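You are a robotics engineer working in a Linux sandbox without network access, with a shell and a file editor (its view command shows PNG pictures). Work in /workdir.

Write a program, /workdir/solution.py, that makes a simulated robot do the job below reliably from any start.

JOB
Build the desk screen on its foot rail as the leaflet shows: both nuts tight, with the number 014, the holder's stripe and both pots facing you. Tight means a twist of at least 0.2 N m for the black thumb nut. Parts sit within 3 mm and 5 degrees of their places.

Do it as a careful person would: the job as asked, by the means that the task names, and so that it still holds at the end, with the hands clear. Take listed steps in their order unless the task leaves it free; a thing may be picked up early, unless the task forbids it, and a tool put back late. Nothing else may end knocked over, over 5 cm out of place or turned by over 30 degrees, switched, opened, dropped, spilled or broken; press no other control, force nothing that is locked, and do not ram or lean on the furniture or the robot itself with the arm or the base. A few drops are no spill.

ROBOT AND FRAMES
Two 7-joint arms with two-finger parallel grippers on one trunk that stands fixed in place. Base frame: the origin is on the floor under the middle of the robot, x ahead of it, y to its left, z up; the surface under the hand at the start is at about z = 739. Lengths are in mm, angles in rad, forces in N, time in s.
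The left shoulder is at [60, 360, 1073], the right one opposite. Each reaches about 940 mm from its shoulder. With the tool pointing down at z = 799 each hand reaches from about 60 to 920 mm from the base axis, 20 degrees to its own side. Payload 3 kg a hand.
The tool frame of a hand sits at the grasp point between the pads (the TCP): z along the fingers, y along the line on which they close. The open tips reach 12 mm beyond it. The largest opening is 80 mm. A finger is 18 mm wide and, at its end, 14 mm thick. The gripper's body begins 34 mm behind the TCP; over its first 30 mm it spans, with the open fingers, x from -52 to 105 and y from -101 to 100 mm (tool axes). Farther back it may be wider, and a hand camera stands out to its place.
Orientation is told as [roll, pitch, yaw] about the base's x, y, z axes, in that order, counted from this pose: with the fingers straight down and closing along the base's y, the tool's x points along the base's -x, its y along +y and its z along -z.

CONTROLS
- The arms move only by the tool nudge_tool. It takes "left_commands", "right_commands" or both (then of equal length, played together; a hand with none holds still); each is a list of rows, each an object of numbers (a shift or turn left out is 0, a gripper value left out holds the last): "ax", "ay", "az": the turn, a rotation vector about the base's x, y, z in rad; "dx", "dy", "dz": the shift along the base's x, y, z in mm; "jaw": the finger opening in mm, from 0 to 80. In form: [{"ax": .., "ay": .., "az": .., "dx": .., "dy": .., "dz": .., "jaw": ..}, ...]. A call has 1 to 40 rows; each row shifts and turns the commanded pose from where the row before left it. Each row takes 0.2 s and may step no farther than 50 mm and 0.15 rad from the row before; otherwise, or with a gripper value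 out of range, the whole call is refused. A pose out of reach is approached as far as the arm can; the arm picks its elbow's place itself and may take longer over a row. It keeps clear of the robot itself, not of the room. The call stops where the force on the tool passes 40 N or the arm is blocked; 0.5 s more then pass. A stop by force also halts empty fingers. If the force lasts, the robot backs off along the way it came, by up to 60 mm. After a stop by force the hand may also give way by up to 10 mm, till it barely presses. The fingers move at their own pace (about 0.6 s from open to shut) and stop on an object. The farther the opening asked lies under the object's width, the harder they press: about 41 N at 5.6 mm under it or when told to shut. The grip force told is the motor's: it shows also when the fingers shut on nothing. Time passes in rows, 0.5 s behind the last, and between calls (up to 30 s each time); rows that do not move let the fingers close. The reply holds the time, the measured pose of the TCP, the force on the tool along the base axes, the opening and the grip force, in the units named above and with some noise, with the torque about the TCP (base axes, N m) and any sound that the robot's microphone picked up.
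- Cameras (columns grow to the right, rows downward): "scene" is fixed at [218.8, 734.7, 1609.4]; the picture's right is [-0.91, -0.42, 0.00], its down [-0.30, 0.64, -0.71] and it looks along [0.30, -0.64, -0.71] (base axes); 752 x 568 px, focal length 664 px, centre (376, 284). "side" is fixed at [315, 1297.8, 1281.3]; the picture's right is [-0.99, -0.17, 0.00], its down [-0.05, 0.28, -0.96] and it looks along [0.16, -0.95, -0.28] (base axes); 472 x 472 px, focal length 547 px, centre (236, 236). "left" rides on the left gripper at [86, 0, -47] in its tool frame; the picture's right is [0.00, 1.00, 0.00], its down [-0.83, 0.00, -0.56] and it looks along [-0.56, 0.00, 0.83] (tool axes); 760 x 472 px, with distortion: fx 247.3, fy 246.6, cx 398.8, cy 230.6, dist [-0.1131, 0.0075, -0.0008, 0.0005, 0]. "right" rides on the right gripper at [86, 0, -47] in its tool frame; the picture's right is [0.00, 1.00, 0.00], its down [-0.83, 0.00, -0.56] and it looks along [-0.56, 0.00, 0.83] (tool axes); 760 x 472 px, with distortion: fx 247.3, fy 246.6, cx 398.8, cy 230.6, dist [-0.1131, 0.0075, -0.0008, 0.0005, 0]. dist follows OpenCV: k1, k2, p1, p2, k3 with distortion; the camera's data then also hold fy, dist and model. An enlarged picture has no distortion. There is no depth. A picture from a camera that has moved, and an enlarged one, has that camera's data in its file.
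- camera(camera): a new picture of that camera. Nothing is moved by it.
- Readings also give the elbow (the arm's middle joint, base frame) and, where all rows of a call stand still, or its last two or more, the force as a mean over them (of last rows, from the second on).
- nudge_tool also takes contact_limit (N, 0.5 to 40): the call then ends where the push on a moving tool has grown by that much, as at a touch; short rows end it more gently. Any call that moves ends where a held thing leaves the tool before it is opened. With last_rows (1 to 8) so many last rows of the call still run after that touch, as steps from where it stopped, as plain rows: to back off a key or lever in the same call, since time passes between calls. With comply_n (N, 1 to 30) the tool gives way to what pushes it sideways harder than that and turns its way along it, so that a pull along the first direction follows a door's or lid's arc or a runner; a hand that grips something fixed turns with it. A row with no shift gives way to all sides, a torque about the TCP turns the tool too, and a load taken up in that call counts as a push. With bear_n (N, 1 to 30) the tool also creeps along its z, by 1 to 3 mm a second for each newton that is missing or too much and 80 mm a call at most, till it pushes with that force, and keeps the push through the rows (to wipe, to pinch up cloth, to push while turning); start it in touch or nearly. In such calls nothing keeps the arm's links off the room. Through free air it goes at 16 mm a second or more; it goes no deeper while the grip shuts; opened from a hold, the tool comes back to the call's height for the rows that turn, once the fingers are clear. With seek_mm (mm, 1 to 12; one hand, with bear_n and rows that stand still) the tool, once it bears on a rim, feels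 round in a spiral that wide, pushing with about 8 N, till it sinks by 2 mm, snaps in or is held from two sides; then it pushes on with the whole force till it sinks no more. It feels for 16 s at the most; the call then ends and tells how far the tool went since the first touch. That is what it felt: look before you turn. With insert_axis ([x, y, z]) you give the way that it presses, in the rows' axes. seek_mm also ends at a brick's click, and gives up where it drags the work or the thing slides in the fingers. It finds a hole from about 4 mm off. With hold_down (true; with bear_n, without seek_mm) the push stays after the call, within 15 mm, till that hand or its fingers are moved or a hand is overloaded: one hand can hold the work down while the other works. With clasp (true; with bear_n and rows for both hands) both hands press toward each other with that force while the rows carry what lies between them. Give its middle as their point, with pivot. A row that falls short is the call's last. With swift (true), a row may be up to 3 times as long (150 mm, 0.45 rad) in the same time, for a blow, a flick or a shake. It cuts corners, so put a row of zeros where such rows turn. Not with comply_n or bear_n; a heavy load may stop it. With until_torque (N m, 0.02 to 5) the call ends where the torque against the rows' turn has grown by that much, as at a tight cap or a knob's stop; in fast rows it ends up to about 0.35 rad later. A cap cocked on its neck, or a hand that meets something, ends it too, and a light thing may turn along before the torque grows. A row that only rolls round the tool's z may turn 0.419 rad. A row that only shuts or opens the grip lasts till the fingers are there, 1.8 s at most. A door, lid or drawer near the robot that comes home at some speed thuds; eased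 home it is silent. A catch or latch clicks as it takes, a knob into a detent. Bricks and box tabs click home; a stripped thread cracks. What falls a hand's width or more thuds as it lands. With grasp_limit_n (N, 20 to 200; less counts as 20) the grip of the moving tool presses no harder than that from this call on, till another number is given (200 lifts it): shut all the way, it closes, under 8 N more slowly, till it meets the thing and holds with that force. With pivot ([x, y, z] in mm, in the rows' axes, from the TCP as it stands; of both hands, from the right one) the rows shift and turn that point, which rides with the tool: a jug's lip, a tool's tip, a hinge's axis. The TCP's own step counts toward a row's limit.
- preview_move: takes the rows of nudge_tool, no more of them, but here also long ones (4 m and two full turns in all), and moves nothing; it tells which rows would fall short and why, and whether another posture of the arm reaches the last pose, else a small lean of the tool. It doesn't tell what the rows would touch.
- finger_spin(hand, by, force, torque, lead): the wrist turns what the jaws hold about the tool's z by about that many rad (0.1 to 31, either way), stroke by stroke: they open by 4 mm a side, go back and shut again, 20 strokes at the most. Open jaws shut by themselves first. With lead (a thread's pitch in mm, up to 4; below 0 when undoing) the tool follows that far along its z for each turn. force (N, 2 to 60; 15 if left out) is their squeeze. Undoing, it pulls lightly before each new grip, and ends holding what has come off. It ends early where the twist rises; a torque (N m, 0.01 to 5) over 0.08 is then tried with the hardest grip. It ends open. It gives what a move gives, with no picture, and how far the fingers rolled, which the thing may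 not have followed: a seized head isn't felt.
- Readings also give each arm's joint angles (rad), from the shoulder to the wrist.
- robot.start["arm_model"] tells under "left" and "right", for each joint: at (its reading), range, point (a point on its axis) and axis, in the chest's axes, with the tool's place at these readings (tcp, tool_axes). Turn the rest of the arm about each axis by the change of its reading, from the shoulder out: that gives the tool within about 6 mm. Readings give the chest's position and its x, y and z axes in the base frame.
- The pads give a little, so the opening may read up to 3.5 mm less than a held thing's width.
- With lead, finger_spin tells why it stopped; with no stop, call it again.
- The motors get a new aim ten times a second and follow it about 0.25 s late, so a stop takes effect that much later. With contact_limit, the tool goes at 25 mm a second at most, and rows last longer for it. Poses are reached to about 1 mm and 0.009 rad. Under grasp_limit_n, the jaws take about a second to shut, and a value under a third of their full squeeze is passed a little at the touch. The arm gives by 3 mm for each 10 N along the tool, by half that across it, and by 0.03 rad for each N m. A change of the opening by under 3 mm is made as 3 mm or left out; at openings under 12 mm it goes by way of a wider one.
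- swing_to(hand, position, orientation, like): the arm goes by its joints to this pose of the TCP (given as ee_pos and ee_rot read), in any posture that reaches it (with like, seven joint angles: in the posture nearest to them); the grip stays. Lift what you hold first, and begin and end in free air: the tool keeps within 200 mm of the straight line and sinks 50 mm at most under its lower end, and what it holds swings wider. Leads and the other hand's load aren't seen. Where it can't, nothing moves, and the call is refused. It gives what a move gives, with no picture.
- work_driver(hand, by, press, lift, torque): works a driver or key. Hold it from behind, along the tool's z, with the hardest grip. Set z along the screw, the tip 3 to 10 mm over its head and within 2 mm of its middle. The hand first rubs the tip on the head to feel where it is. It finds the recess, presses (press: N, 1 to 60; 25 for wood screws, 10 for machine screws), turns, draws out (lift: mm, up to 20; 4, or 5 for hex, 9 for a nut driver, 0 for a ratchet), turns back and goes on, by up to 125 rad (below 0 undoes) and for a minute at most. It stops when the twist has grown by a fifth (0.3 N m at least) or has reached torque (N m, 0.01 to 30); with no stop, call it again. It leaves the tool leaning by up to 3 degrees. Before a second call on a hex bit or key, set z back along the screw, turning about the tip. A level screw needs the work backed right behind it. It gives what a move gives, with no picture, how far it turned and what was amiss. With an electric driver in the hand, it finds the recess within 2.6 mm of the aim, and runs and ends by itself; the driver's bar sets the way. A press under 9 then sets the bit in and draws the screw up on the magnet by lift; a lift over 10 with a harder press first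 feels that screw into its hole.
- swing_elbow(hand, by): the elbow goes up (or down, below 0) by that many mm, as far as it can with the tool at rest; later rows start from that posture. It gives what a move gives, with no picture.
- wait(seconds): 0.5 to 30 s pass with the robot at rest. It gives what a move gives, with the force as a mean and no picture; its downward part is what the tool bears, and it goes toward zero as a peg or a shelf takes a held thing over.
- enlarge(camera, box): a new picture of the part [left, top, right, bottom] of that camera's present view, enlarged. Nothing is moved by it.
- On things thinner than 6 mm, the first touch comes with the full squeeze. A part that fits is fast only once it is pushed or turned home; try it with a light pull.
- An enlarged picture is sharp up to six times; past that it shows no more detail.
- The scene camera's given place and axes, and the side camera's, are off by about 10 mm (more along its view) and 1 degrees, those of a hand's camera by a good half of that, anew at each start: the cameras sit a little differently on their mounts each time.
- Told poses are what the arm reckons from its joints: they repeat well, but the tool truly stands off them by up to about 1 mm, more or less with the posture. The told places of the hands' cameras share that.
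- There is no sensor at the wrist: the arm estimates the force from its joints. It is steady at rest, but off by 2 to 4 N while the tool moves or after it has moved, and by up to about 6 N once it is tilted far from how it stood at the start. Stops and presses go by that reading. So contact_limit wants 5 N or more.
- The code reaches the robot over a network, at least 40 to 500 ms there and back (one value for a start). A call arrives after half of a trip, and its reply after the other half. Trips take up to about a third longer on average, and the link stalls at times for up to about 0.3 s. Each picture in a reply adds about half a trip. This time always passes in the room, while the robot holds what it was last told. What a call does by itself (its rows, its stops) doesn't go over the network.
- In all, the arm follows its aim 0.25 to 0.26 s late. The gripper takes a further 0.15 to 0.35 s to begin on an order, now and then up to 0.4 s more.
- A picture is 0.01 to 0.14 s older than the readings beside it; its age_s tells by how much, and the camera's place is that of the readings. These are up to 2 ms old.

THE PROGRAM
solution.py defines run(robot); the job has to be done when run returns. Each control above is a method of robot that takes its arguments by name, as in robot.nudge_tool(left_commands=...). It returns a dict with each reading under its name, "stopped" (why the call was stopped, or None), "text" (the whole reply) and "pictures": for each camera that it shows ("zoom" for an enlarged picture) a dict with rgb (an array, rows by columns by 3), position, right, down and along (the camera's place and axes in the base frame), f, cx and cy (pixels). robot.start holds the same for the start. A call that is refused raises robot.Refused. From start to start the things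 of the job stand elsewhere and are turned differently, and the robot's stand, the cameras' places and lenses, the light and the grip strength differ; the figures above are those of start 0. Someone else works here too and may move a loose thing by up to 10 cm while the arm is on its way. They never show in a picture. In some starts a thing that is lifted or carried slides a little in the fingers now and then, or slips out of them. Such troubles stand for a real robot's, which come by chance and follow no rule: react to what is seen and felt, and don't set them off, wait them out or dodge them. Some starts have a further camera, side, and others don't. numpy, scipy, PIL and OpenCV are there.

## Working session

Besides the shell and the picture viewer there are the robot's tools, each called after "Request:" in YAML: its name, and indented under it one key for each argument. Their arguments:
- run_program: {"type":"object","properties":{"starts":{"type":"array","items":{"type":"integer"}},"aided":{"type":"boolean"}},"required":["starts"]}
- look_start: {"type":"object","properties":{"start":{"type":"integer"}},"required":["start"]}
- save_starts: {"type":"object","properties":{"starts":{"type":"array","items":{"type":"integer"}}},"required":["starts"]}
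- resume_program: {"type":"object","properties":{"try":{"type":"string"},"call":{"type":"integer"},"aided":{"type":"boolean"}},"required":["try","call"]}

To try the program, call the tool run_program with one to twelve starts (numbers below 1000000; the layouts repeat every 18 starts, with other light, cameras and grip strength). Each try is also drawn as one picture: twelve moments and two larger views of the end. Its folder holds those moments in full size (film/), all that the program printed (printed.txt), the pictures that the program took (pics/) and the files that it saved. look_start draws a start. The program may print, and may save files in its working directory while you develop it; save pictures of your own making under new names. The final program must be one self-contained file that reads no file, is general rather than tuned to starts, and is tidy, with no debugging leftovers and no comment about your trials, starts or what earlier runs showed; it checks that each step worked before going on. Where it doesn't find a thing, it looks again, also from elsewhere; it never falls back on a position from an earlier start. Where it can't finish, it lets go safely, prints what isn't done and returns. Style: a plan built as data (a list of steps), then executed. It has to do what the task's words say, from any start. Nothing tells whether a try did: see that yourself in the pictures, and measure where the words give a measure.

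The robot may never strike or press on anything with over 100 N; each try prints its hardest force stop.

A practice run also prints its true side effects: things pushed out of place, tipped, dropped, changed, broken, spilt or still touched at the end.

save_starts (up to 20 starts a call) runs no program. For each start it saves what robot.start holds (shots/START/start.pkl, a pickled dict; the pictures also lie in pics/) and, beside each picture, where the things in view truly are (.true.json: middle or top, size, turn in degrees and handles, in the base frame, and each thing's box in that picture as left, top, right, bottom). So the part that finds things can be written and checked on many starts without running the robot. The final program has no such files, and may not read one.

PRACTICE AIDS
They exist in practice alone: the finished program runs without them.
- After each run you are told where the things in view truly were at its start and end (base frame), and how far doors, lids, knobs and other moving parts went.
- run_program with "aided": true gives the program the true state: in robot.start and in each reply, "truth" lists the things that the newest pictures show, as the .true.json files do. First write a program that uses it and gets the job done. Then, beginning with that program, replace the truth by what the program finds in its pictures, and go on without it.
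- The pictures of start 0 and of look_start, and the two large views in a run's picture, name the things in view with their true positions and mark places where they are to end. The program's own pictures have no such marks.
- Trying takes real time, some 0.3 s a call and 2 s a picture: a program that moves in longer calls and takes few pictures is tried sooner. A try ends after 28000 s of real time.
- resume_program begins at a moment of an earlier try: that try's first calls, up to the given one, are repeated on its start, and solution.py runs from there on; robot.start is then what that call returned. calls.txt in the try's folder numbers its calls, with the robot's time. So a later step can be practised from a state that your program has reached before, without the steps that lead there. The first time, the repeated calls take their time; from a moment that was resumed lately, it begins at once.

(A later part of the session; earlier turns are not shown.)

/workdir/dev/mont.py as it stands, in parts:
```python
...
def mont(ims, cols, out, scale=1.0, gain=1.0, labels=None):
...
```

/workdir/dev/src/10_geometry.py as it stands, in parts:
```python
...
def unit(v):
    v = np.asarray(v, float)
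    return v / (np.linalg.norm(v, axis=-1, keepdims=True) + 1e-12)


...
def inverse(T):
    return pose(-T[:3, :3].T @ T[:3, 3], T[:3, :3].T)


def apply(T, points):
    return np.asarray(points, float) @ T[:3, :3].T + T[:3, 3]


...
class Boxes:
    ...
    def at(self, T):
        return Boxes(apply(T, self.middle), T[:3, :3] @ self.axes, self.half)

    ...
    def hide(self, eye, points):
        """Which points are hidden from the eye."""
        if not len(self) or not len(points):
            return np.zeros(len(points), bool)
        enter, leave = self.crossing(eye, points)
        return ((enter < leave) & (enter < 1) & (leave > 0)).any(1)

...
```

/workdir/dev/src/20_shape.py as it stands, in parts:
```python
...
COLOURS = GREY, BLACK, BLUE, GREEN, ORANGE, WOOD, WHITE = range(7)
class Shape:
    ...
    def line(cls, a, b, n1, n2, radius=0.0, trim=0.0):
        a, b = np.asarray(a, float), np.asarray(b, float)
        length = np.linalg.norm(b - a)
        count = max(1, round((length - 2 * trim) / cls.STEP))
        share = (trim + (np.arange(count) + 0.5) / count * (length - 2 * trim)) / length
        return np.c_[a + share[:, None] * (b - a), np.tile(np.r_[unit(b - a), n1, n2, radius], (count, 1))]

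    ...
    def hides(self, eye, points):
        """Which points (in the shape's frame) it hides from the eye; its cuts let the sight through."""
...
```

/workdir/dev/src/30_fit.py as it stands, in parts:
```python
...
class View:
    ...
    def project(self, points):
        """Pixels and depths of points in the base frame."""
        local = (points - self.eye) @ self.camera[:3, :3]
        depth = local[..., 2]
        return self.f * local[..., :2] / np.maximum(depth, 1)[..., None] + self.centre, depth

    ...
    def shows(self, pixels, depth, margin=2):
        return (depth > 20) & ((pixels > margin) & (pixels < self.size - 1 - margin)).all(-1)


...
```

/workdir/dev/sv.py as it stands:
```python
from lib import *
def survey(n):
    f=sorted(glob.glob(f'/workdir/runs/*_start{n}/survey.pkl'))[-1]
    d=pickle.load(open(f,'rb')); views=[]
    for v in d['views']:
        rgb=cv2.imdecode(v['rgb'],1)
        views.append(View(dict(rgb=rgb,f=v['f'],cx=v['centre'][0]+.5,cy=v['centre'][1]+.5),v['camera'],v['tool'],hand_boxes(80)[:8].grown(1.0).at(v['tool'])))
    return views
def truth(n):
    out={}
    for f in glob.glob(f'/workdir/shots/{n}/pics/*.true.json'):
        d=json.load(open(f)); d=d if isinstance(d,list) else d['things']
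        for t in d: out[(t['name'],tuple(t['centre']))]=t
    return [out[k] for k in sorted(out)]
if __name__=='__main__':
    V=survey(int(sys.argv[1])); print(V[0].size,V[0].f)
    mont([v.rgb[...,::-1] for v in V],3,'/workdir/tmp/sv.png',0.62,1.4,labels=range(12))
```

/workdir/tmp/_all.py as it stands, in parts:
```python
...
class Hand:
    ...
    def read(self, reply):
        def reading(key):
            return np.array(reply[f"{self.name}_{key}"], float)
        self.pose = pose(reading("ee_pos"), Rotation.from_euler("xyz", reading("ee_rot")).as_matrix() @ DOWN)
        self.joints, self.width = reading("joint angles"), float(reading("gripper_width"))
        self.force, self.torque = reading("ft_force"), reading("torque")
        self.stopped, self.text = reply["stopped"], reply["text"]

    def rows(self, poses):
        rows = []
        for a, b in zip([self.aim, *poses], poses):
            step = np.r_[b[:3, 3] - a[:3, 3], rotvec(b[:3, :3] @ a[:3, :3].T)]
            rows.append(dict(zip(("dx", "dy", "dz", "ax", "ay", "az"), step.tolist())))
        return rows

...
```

View /workdir/tmp/b.png

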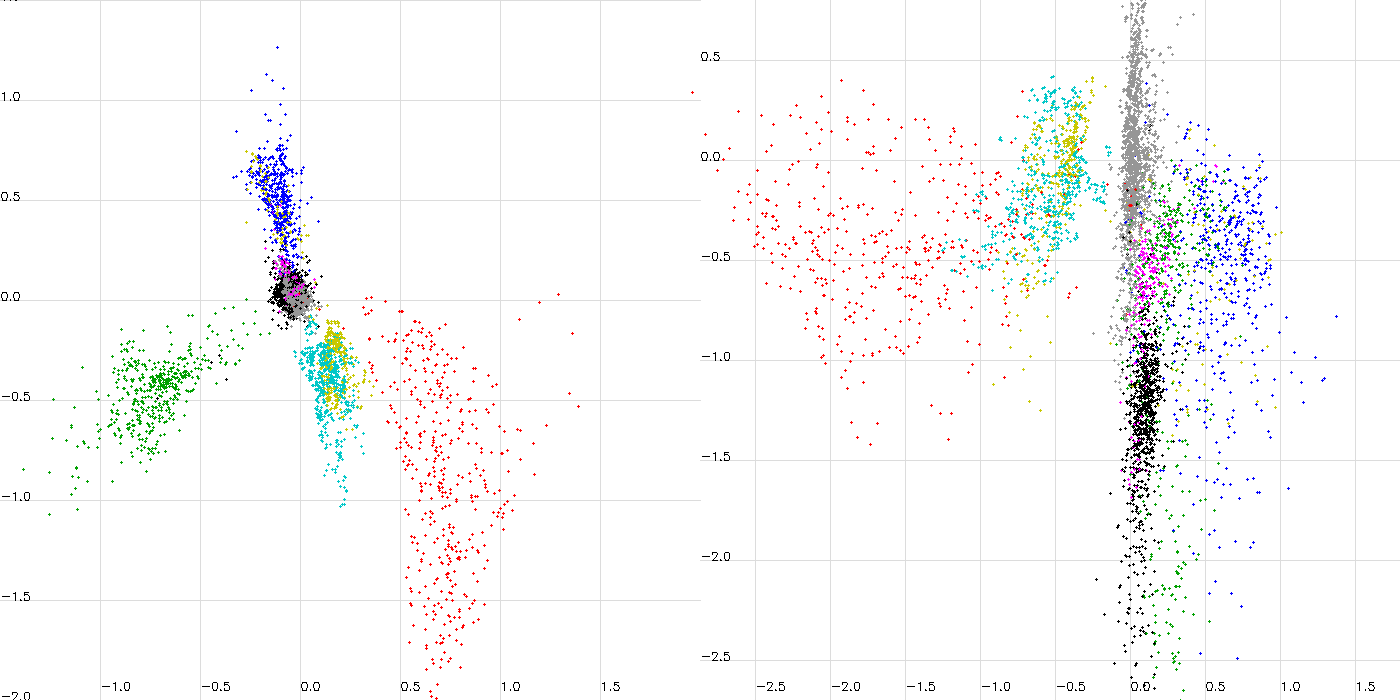

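```bash
cd /workdir/dev; cat > src/35_survey.py <<'P'
# ---------------------------------------------------------------- finding things on the table

AREA = np.array([(200.0, -720.0), (1060.0, 720.0)])  # the corners of what the hands can reach
CELL = 3.0


def transformed(poses, rows, points=True):
    """Each of the points (or directions) under each of the poses."""
    result = rows @ poses[:, :3, :3].transpose(0, 2, 1)
    return result + poses[:, None, :3, 3] if points else result


def thinned(rows, most):
    return rows[np.linspace(0, len(rows) - 1, min(most, len(rows))).astype(int)]


class Survey:
    """Views of the table from many places, with the colour and the edges that each shows."""

    BINS = 8

    def __init__(self, views, table):
        self.views, self.table = views, table
        self.tones = [self._tones(view) for view in views]
        self.labels = [self._labels(tones) for tones in self.tones]
        self.ridges = [self._ridges(view) for view in views]
        self.lines = self._lines()
        self.clouds = {}

    def _tones(self, view):
        """The picture's log colours against those of the table top."""
        grid = np.mgrid[450:800:10, -500:400:10, self.table:self.table + 1].reshape(3, -1).T
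        pixels, depth = view.project(grid)
        u, v = pixels[view.shows(pixels, depth)].astype(int).T
        tones = np.log(view.smooth + 4)
        return tones - np.median(tones[v, u] if len(u) > 50 else tones.reshape(-1, 3), axis=0)

    @staticmethod
    def _labels(tones):
        red, green, blue = np.moveaxis(tones, -1, 0)
        light = tones.max(-1)
        around = cv2.morphologyEx(np.minimum(light, 0.3), cv2.MORPH_CLOSE, np.ones((45, 45), np.uint8))
        tests = [(red - green < -0.33) & (blue < green), red - green > 0.42, (blue - green > 0.25) & (blue - red > 0.3),
                 (light - around < -0.55) & (light < -0.55) & (blue - red > -0.3), blue - red < -0.2]
        return np.select(tests, [GREEN, ORANGE, BLUE, BLACK, WOOD], GREY).astype(np.uint8)

    def _ridges(self, view):
        """For each of some directions, a blurred map of the edges that run that way."""
        du, dv = (cv2.Sobel(view.smooth, -1, *order, scale=0.175) for order in ((1, 0), (0, 1)))
        double = (dv * dv - du * du).sum(-1) - 2j * (du * dv).sum(-1)
        step = np.sqrt(np.abs(double)) / (view.smooth.mean(-1) + 25)
        strength = np.clip((step - cv2.blur(step, (7, 7)) * 0.8) / 0.05, 0, 1)
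        angle = np.angle(double)
        maps = [strength * (np.cos(angle - 2 * np.pi * k / self.BINS) > 0.82) for k in range(self.BINS)]
        maps = [cv2.dilate((255 * m).astype(np.uint8), np.ones((3, 3), np.uint8)) for m in maps]
        return np.array([cv2.GaussianBlur(m, (0, 0), 1.1) for m in maps])

    def _ridge_at(self, k, points, along):
        """How plainly view k shows edges at the points that run that way, and which points it takes in."""
        view = self.views[k]
        pixels, depth = view.project(points)
        tangent = view.project(points + along)[0] - pixels
        inside = view.shows(pixels, depth)
        way = np.round(np.arctan2(tangent[..., 1], tangent[..., 0]) * self.BINS / np.pi).astype(int) % self.BINS
        index = (pixels + 0.5).astype(int) * inside[..., None]
        return self.ridges[k][way, index[..., 1], index[..., 0]] * inside / 255, inside

    def _lines(self):
        """Straight edges in space (n, 2 ends, 3): segments of two views that the other views bear out."""
        ends = []
        for view in self.views:
            grey = np.clip(70 * np.log(view.smooth.mean(-1) + 12) - 150, 0, 255).astype(np.uint8)
            found = cv2.createLineSegmentDetector(quant=0.6).detect(grey)[0]
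            found = np.reshape([] if found is None else found, (-1, 2, 2))
            length = np.linalg.norm(found[:, 0] - found[:, 1], axis=1)
            ends.append(view.rays(found[np.argsort(-length)[:min(160, (length > 30).sum())]]))
        lines = []
        for (a, rays), (b, other) in itertools.combinations(zip(self.views, ends), 2):
            planes = unit(np.cross(other[:, 0], other[:, 1]))
            depth = planes @ (b.eye - a.eye) / (rays @ planes.T + 1e-9)
            points = a.eye + depth.transpose(0, 2, 1)[..., None] * rays[:, None]
            good = ((points > (*AREA[0], self.table - 15)) & (points < (*AREA[1], self.table + 300))).all((2, 3))
            i, j = np.nonzero(good & (np.abs(unit(np.cross(rays[:, 0], rays[:, 1])) @ planes.T) < 0.985))
            span = other[j, 1] - other[j, 0]
            share = ((unit(points[i, j] - b.eye) - other[j, :1]) * span[:, None]).sum(-1) / (span ** 2).sum(1)[:, None]
            lines.append(points[i, j][np.ptp(np.clip(share, 0, 1), axis=1) > 0.4 * np.maximum(1, np.ptp(share, axis=1))])
        lines = np.concatenate(lines)
        span = lines[:, 1:] - lines[:, :1]
        points = lines[:, :1] + np.linspace(0.08, 0.92, 8)[:, None] * span
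        shown, inside = np.mean([self._ridge_at(k, points, unit(span)) for k in range(len(self.views))], -1).transpose(1, 0, 2)
        worth = (shown ** 2).sum(0) / (inside.sum(0) + 2)
        order = np.argsort(-worth * np.linalg.norm(span[:, 0], axis=1) ** 0.3)
        lines, kept = lines[order[worth[order] > 0.25]], []
        while len(lines) and len(kept) < 250:
            kept.append(lines[0])
            length, way = np.linalg.norm(lines[0, 1] - lines[0, 0]), unit(lines[0, 1] - lines[0, 0])
            offset = lines - lines[0].mean(0)
            same = (np.linalg.norm(np.cross(offset, way), axis=-1) < 6).all(1) & (np.abs(offset.mean(1) @ way) < length / 2)
            lines = lines[~same]
        return np.reshape(kept, (-1, 2, 3))

    def plan(self, images, height):
        """Each view's image as it falls on the level plane at that height over the table, in cells."""
        count, flat = ((AREA[1] - AREA[0]) / CELL).astype(int), []
        for view, image in zip(self.views, images):
            lens = np.array([(view.f, 0, view.centre[0]), (0, view.f, view.centre[1]), (0, 0, 1)])
            cells = np.column_stack([CELL * Y, CELL * X, (*AREA[0], self.table + height) - view.eye])
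            flat.append(cv2.warpPerspective(image, lens @ view.camera[:3, :3].T @ cells, count[::-1],
                                            flags=cv2.INTER_NEAREST | cv2.WARP_INVERSE_MAP))
        return np.array(flat)

    def cloud(self, colour):
        """The points over the table that have that colour in most views, and the number of each one's clump."""
        if colour not in self.clouds:
            marks = [(labels == colour).astype(np.uint8) + 1 for labels in self.labels]
            heights, layers = np.arange(4, 80, CELL), []
            for height in heights:
                flat = self.plan(marks, height)
                layers.append((flat == 2).sum(0) >= 0.55 * (flat > 0).sum(0) + 0.8)
            clumps = ndimage.label(np.stack(layers, -1), np.ones((3, 3, 3)))[0]
            index = np.argwhere(clumps)
            self.clouds[colour] = index * CELL + (*AREA[0], self.table + heights[0]), clumps[tuple(index.T)]
        return self.clouds[colour]

    def clumps(self, colour):
        points, numbers = self.cloud(colour)
        return [points[numbers == k] for k in np.nonzero(np.bincount(numbers) > 8)[0]]

    def _label_at(self, k, points):
        pixels, depth = self.views[k].project(points)
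        inside = self.views[k].shows(pixels, depth)
        index = (pixels + 0.5).astype(int) * inside[..., None]
        return self.labels[k][index[..., 1], index[..., 0]], inside

    def likeness(self, shape, poses):
        """A quick score of many poses of a shape, by the edges and the colours that face the cameras."""
        edges, faces = thinned(shape.edges[shape.edges[:, 12] >= 0], 70), thinned(shape.faces, 40)
        points, along = transformed(poses, edges[:, :3]), transformed(poses, edges[:, 3:6], False)
        spots, sums = transformed(poses, faces[:, :3]), np.zeros((4, len(poses)))
        for k, view in enumerate(self.views):
            eye = np.einsum("hi,hij->hj", view.eye - poses[:, :3, 3], poses[:, :3, :3])

            def facing(rows, first):
                return eye @ rows[:, first:first + 3].T > (rows[:, :3] * rows[:, first:first + 3]).sum(1)
            ridge, inside = self._ridge_at(k, points, along)
            inside &= facing(edges, 6) | facing(edges, 9)
            label, shown = self._label_at(k, spots)
            weight = (shown & facing(faces, 3)) * faces[:, 7]
            sums += (ridge * inside).sum(1), inside.sum(1), ((label == faces[:, 6]) * weight).sum(1), weight.sum(1)
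        return sums[0] / (sums[1] + 40) * sums[2] / (sums[3] + 8)

    def colour_match(self, shape, T, others):
        """The share of the shape's faces in sight that have their colour, as a mean over its colours."""
        points, normals = apply(T, shape.faces[:, :3]), shape.faces[:, 3:6] @ T[:3, :3].T
        colours, sums = shape.faces[:, 6].astype(int), np.zeros((2, len(COLOURS)))
        for k, view in enumerate(self.views):
            label, seen = self._label_at(k, points)
            slant = (unit(view.eye - points) * normals).sum(1)
            seen &= slant > 0.15
            seen[seen] = ~(shape.hides(apply(inverse(T), view.eye), shape.faces[seen, :3]) | others.hide(view.eye, points[seen]))
            np.add.at(sums.T, colours, np.c_[label == colours, np.ones(len(label))] * (seen * slant)[:, None])
        weight = sums[1] / (sums[1] + 2)
        return (sums[0] / (sums[1] + 1e-6)) @ weight / (weight.sum() + 1e-6)
P
cat > t2.py <<'P'
from sv import *
def tz(n): return min(t['foot_top_z'][0] for t in truth(n) if 'nut' in t['name'])
ims=[]
for n in (3,10,16,7):
    t=time.time(); S=Survey(survey(n),741); print(n,len(S.lines),time.time()-t,[ (t['size'],t['foot_top_z'][0]-tz(n)) for t in truth(n) if 'leaflet' in t['name']])
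    im=np.full((440,730,3),255,np.uint8)
    def P(p): return int((720-p[1])/2),int((1060-p[0])/2)
    for c,col in ((WOOD,(150,220,230)),(BLACK,(0,0,0)),(BLUE,(255,0,0)),(GREEN,(0,160,0)),(ORANGE,(0,120,255))):
        for cl in S.clumps(c):
            for p in cl: cv2.circle(im,P(p),1,col,-1)
    print(time.time()-t)
    for a,b in S.lines:
        h=(max(a[2],b[2])-741)/280
        cv2.line(im,P(a),P(b),(int(120+135*h),int(120-120*h),int(120+135*h)),1,cv2.LINE_AA)
        if abs(unit(b-a)[2])>0.97: cv2.circle(im,P(a),3,(0,0,255),1)
    ims.append(im)
mont(ims,2,'/workdir/tmp/a.png')
P
python3 t2.py
```

```text
3 250 1.5948247909545898 []
2.8320486545562744
10 250 1.3741977214813232 []
2.937587261199951
16 250 1.3923382759094238 []
2.9489493370056152
7 250 1.3785326480865479 [([420.0, 193.0, 265.0], 0.0)]
2.6005356311798096
```

View /workdir/tmp/a.png

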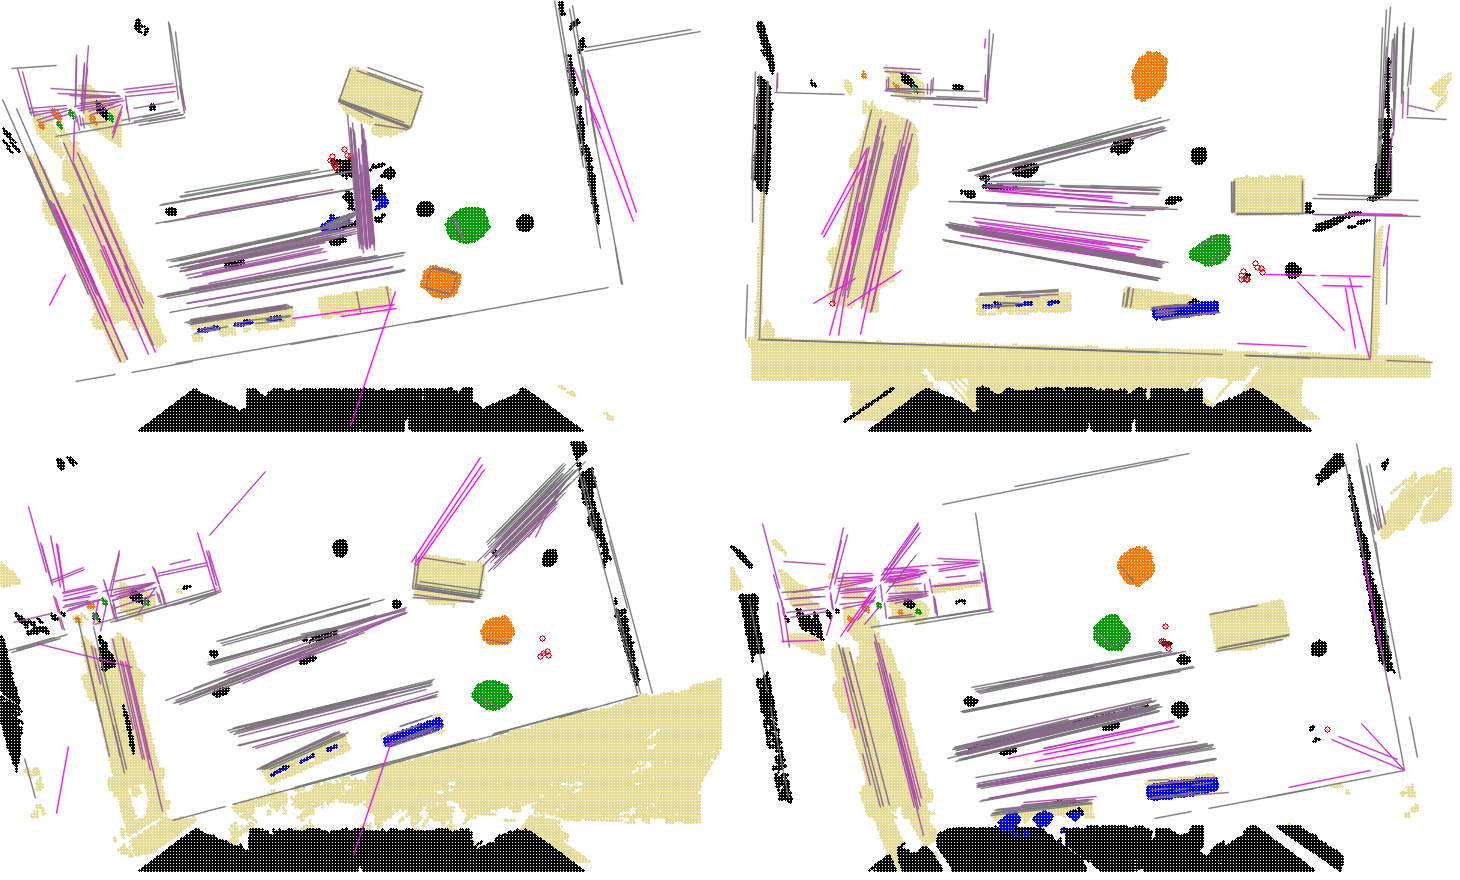

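```bash
cd /workdir/dev; cat > t.py <<'P'
from sv import *
for n in range(18):
    T=truth(n); s=[t for t in T if t['name']=='top rail'][0]['size'][0]/447; z=min(t['foot_top_z'][0] for t in T if 'nut' in t['name'])
    print(n,'%.3f'%s,[(t['name'][:9],[round(v/s) for v in t['size']],t['tilt'],t['foot_top_z'][0]-z,t['foot_top_z'][1]-z) for t in T if any(k in t['name'] for k in ('leaflet','rest','blue'))])
P
python3 t.py
```

```text
0 1.058 [('blue numb', [132, 24, 27], 90, 0.0, 26.0), ('holder re', [140, 40, 16], 90, 0.0, 43.0)]
1 1.013 [('blue numb', [132, 24, 27], 180, 0.0, 27.0)]
2 0.922 [('blue numb', [132, 24, 27], 90, 0.0, 22.0)]
3 1.076 [('blue numb', [132, 24, 27], 90, 0.0, 25.0), ('holder re', [140, 40, 16], 0, 0.0, 17.0)]
4 1.000 [('blue numb', [132, 24, 27], 0, 5.0, 32.0)]
5 1.060 [('blue numb', [132, 25, 27], 7, -4.0, 43.0), ('holder re', [141, 41, 16], 0, 0.0, 17.0)]
6 0.949 [('blue numb', [132, 24, 27], 0, 0.0, 26.0), ('desk scre', [459, 211, 290], 0, 0.0, 275.0)]
7 1.058 [('blue numb', [132, 24, 27], 0, 6.0, 34.0), ('desk scre', [397, 182, 250], 0, 0.0, 266.0)]
8 0.989 [('blue numb', [132, 24, 27], 0, 0.0, 27.0), ('holder re', [141, 40, 16], 0, 0.0, 16.0)]
9 0.989 [('blue numb', [132, 24, 27], 0, 5.0, 32.0)]
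10 0.978 [('blue numb', [132, 25, 27], 0, 5.0, 31.0)]
11 1.007 [('blue numb', [132, 24, 27], 90, 0.0, 25.0), ('holder re', [140, 40, 16], 0, 0.0, 16.0)]
12 0.931 [('blue numb', [132, 24, 27], 0, 0.0, 25.0)]
13 1.027 [('blue numb', [132, 24, 27], 4, -2.0, 36.0), ('desk scre', [425, 195, 268], 0, 0.0, 275.0)]
14 1.018 [('blue numb', [133, 24, 28], 0, 5.0, 32.0), ('holder re', [140, 40, 16], 0, 0.0, 16.0)]
15 1.038 [('blue numb', [132, 24, 27], 4, -1.0, 35.0)]
16 0.924 [('blue numb', [132, 24, 27], 0, 4.0, 29.0), ('holder re', [140, 40, 16], 0, 0.0, 15.0)]
17 0.942 [('blue numb', [133, 24, 27], 0, 4.0, 30.0), ('holder re', [140, 40, 16], 0, 0.0, 15.0)]
```

```bash
cd /workdir/dev; python3 - <<'P'
f='src/35_survey.py'; s=open(f).read()
s=s.replace('''        lines = []
        for (a, rays), (b, other) in itertools.combinations(zip(self.views, ends), 2):
''','''        lines, sources = [], []
        for (m, a, rays), (n, b, other) in itertools.combinations(zip(itertools.count(0, 1000), self.views, ends), 2):
''').replace('''            lines.append(points[i, j][np.ptp(np.clip(share, 0, 1), axis=1) > 0.4 * np.maximum(1, np.ptp(share, axis=1))])
        lines = np.concatenate(lines)
''','''            overlap = np.ptp(np.clip(share, 0, 1), axis=1) > 0.4 * np.maximum(1, np.ptp(share, axis=1))
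            lines.append(points[i, j][overlap])
            sources.append(np.c_[m + i, n + j][overlap])
        lines, sources = np.concatenate(lines), np.concatenate(sources)
''').replace('''        lines, kept = lines[order[worth[order] > 0.25]], []
''','''        order = order[worth[order] > 0.2]
        lines, sources, kept = lines[order], sources[order], []
''').replace('''            lines = lines[~same]
''','''            unused = ~np.isin(sources, sources[same]).all(1)
            lines, sources = lines[unused], sources[unused]
''')
s=s.replace("unused = ~np.isin(sources, sources[same]).all(1)","unused = ~np.isin(sources, sources[same]).any(1)")
open(f,'w').write(s)
P
sed -i 's/    print(time.time()-t)/    u=unit(S.lines[:,1]-S.lines[:,0]); p=np.degrees(np.arcsin(abs(u[:,2]))); print(np.sort(p[(p>30)\&(p<75)]))/' t2.py; python3 t2.py
```

```text
3 184 1.5882532596588135 []
[33.   33.57 34.01 34.7  34.8  35.26 35.65 36.54 36.68 37.22 37.35 37.51 37.69 38.06 38.35 39.95 39.97 44.3  45.74 47.11 48.47 48.61 48.72 50.85 52.16 58.27 59.81 60.12
 60.21 60.37 60.59 60.74 60.75 64.4  64.49 71.8  72.1  74.11]
10 205 1.3607211112976074 []
[30.95 32.81 33.04 33.35 33.92 34.33 38.08 38.43 38.69 40.02 40.31 40.47 40.5  42.56 42.75 45.7  47.37 53.04 54.74 58.18 58.48 58.93 59.13 59.3  59.48 59.52 59.71 59.88
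 59.95 59.97 60.02 60.33 60.4  60.4  61.16 63.44 64.09 68.99 70.27 71.19]
16 188 1.327178716659546 []
[30.57 30.84 31.11 31.22 31.36 33.12 34.68 35.15 36.55 37.3  40.62 40.77 41.49 43.06 43.13 44.52 44.75 48.62 54.61 55.85 57.38 58.78 59.19 59.37 59.57 59.59 59.71 59.89
 59.89 60.45 60.49 61.   62.4  62.55 69.07 72.04 73.47]
7 208 1.3431179523468018 [([420.0, 193.0, 265.0], 0.0)]
[31.43 40.66 44.14 45.92 46.78 47.03 53.85 55.08 55.41 57.54 59.21 59.74 59.74 59.78 59.9  59.91 59.98 60.1  60.12 60.13 60.17 60.18 60.26 60.27 60.48 60.66 60.7  60.79
 61.07 61.58 63.18 63.63 65.98 66.5 ]
```

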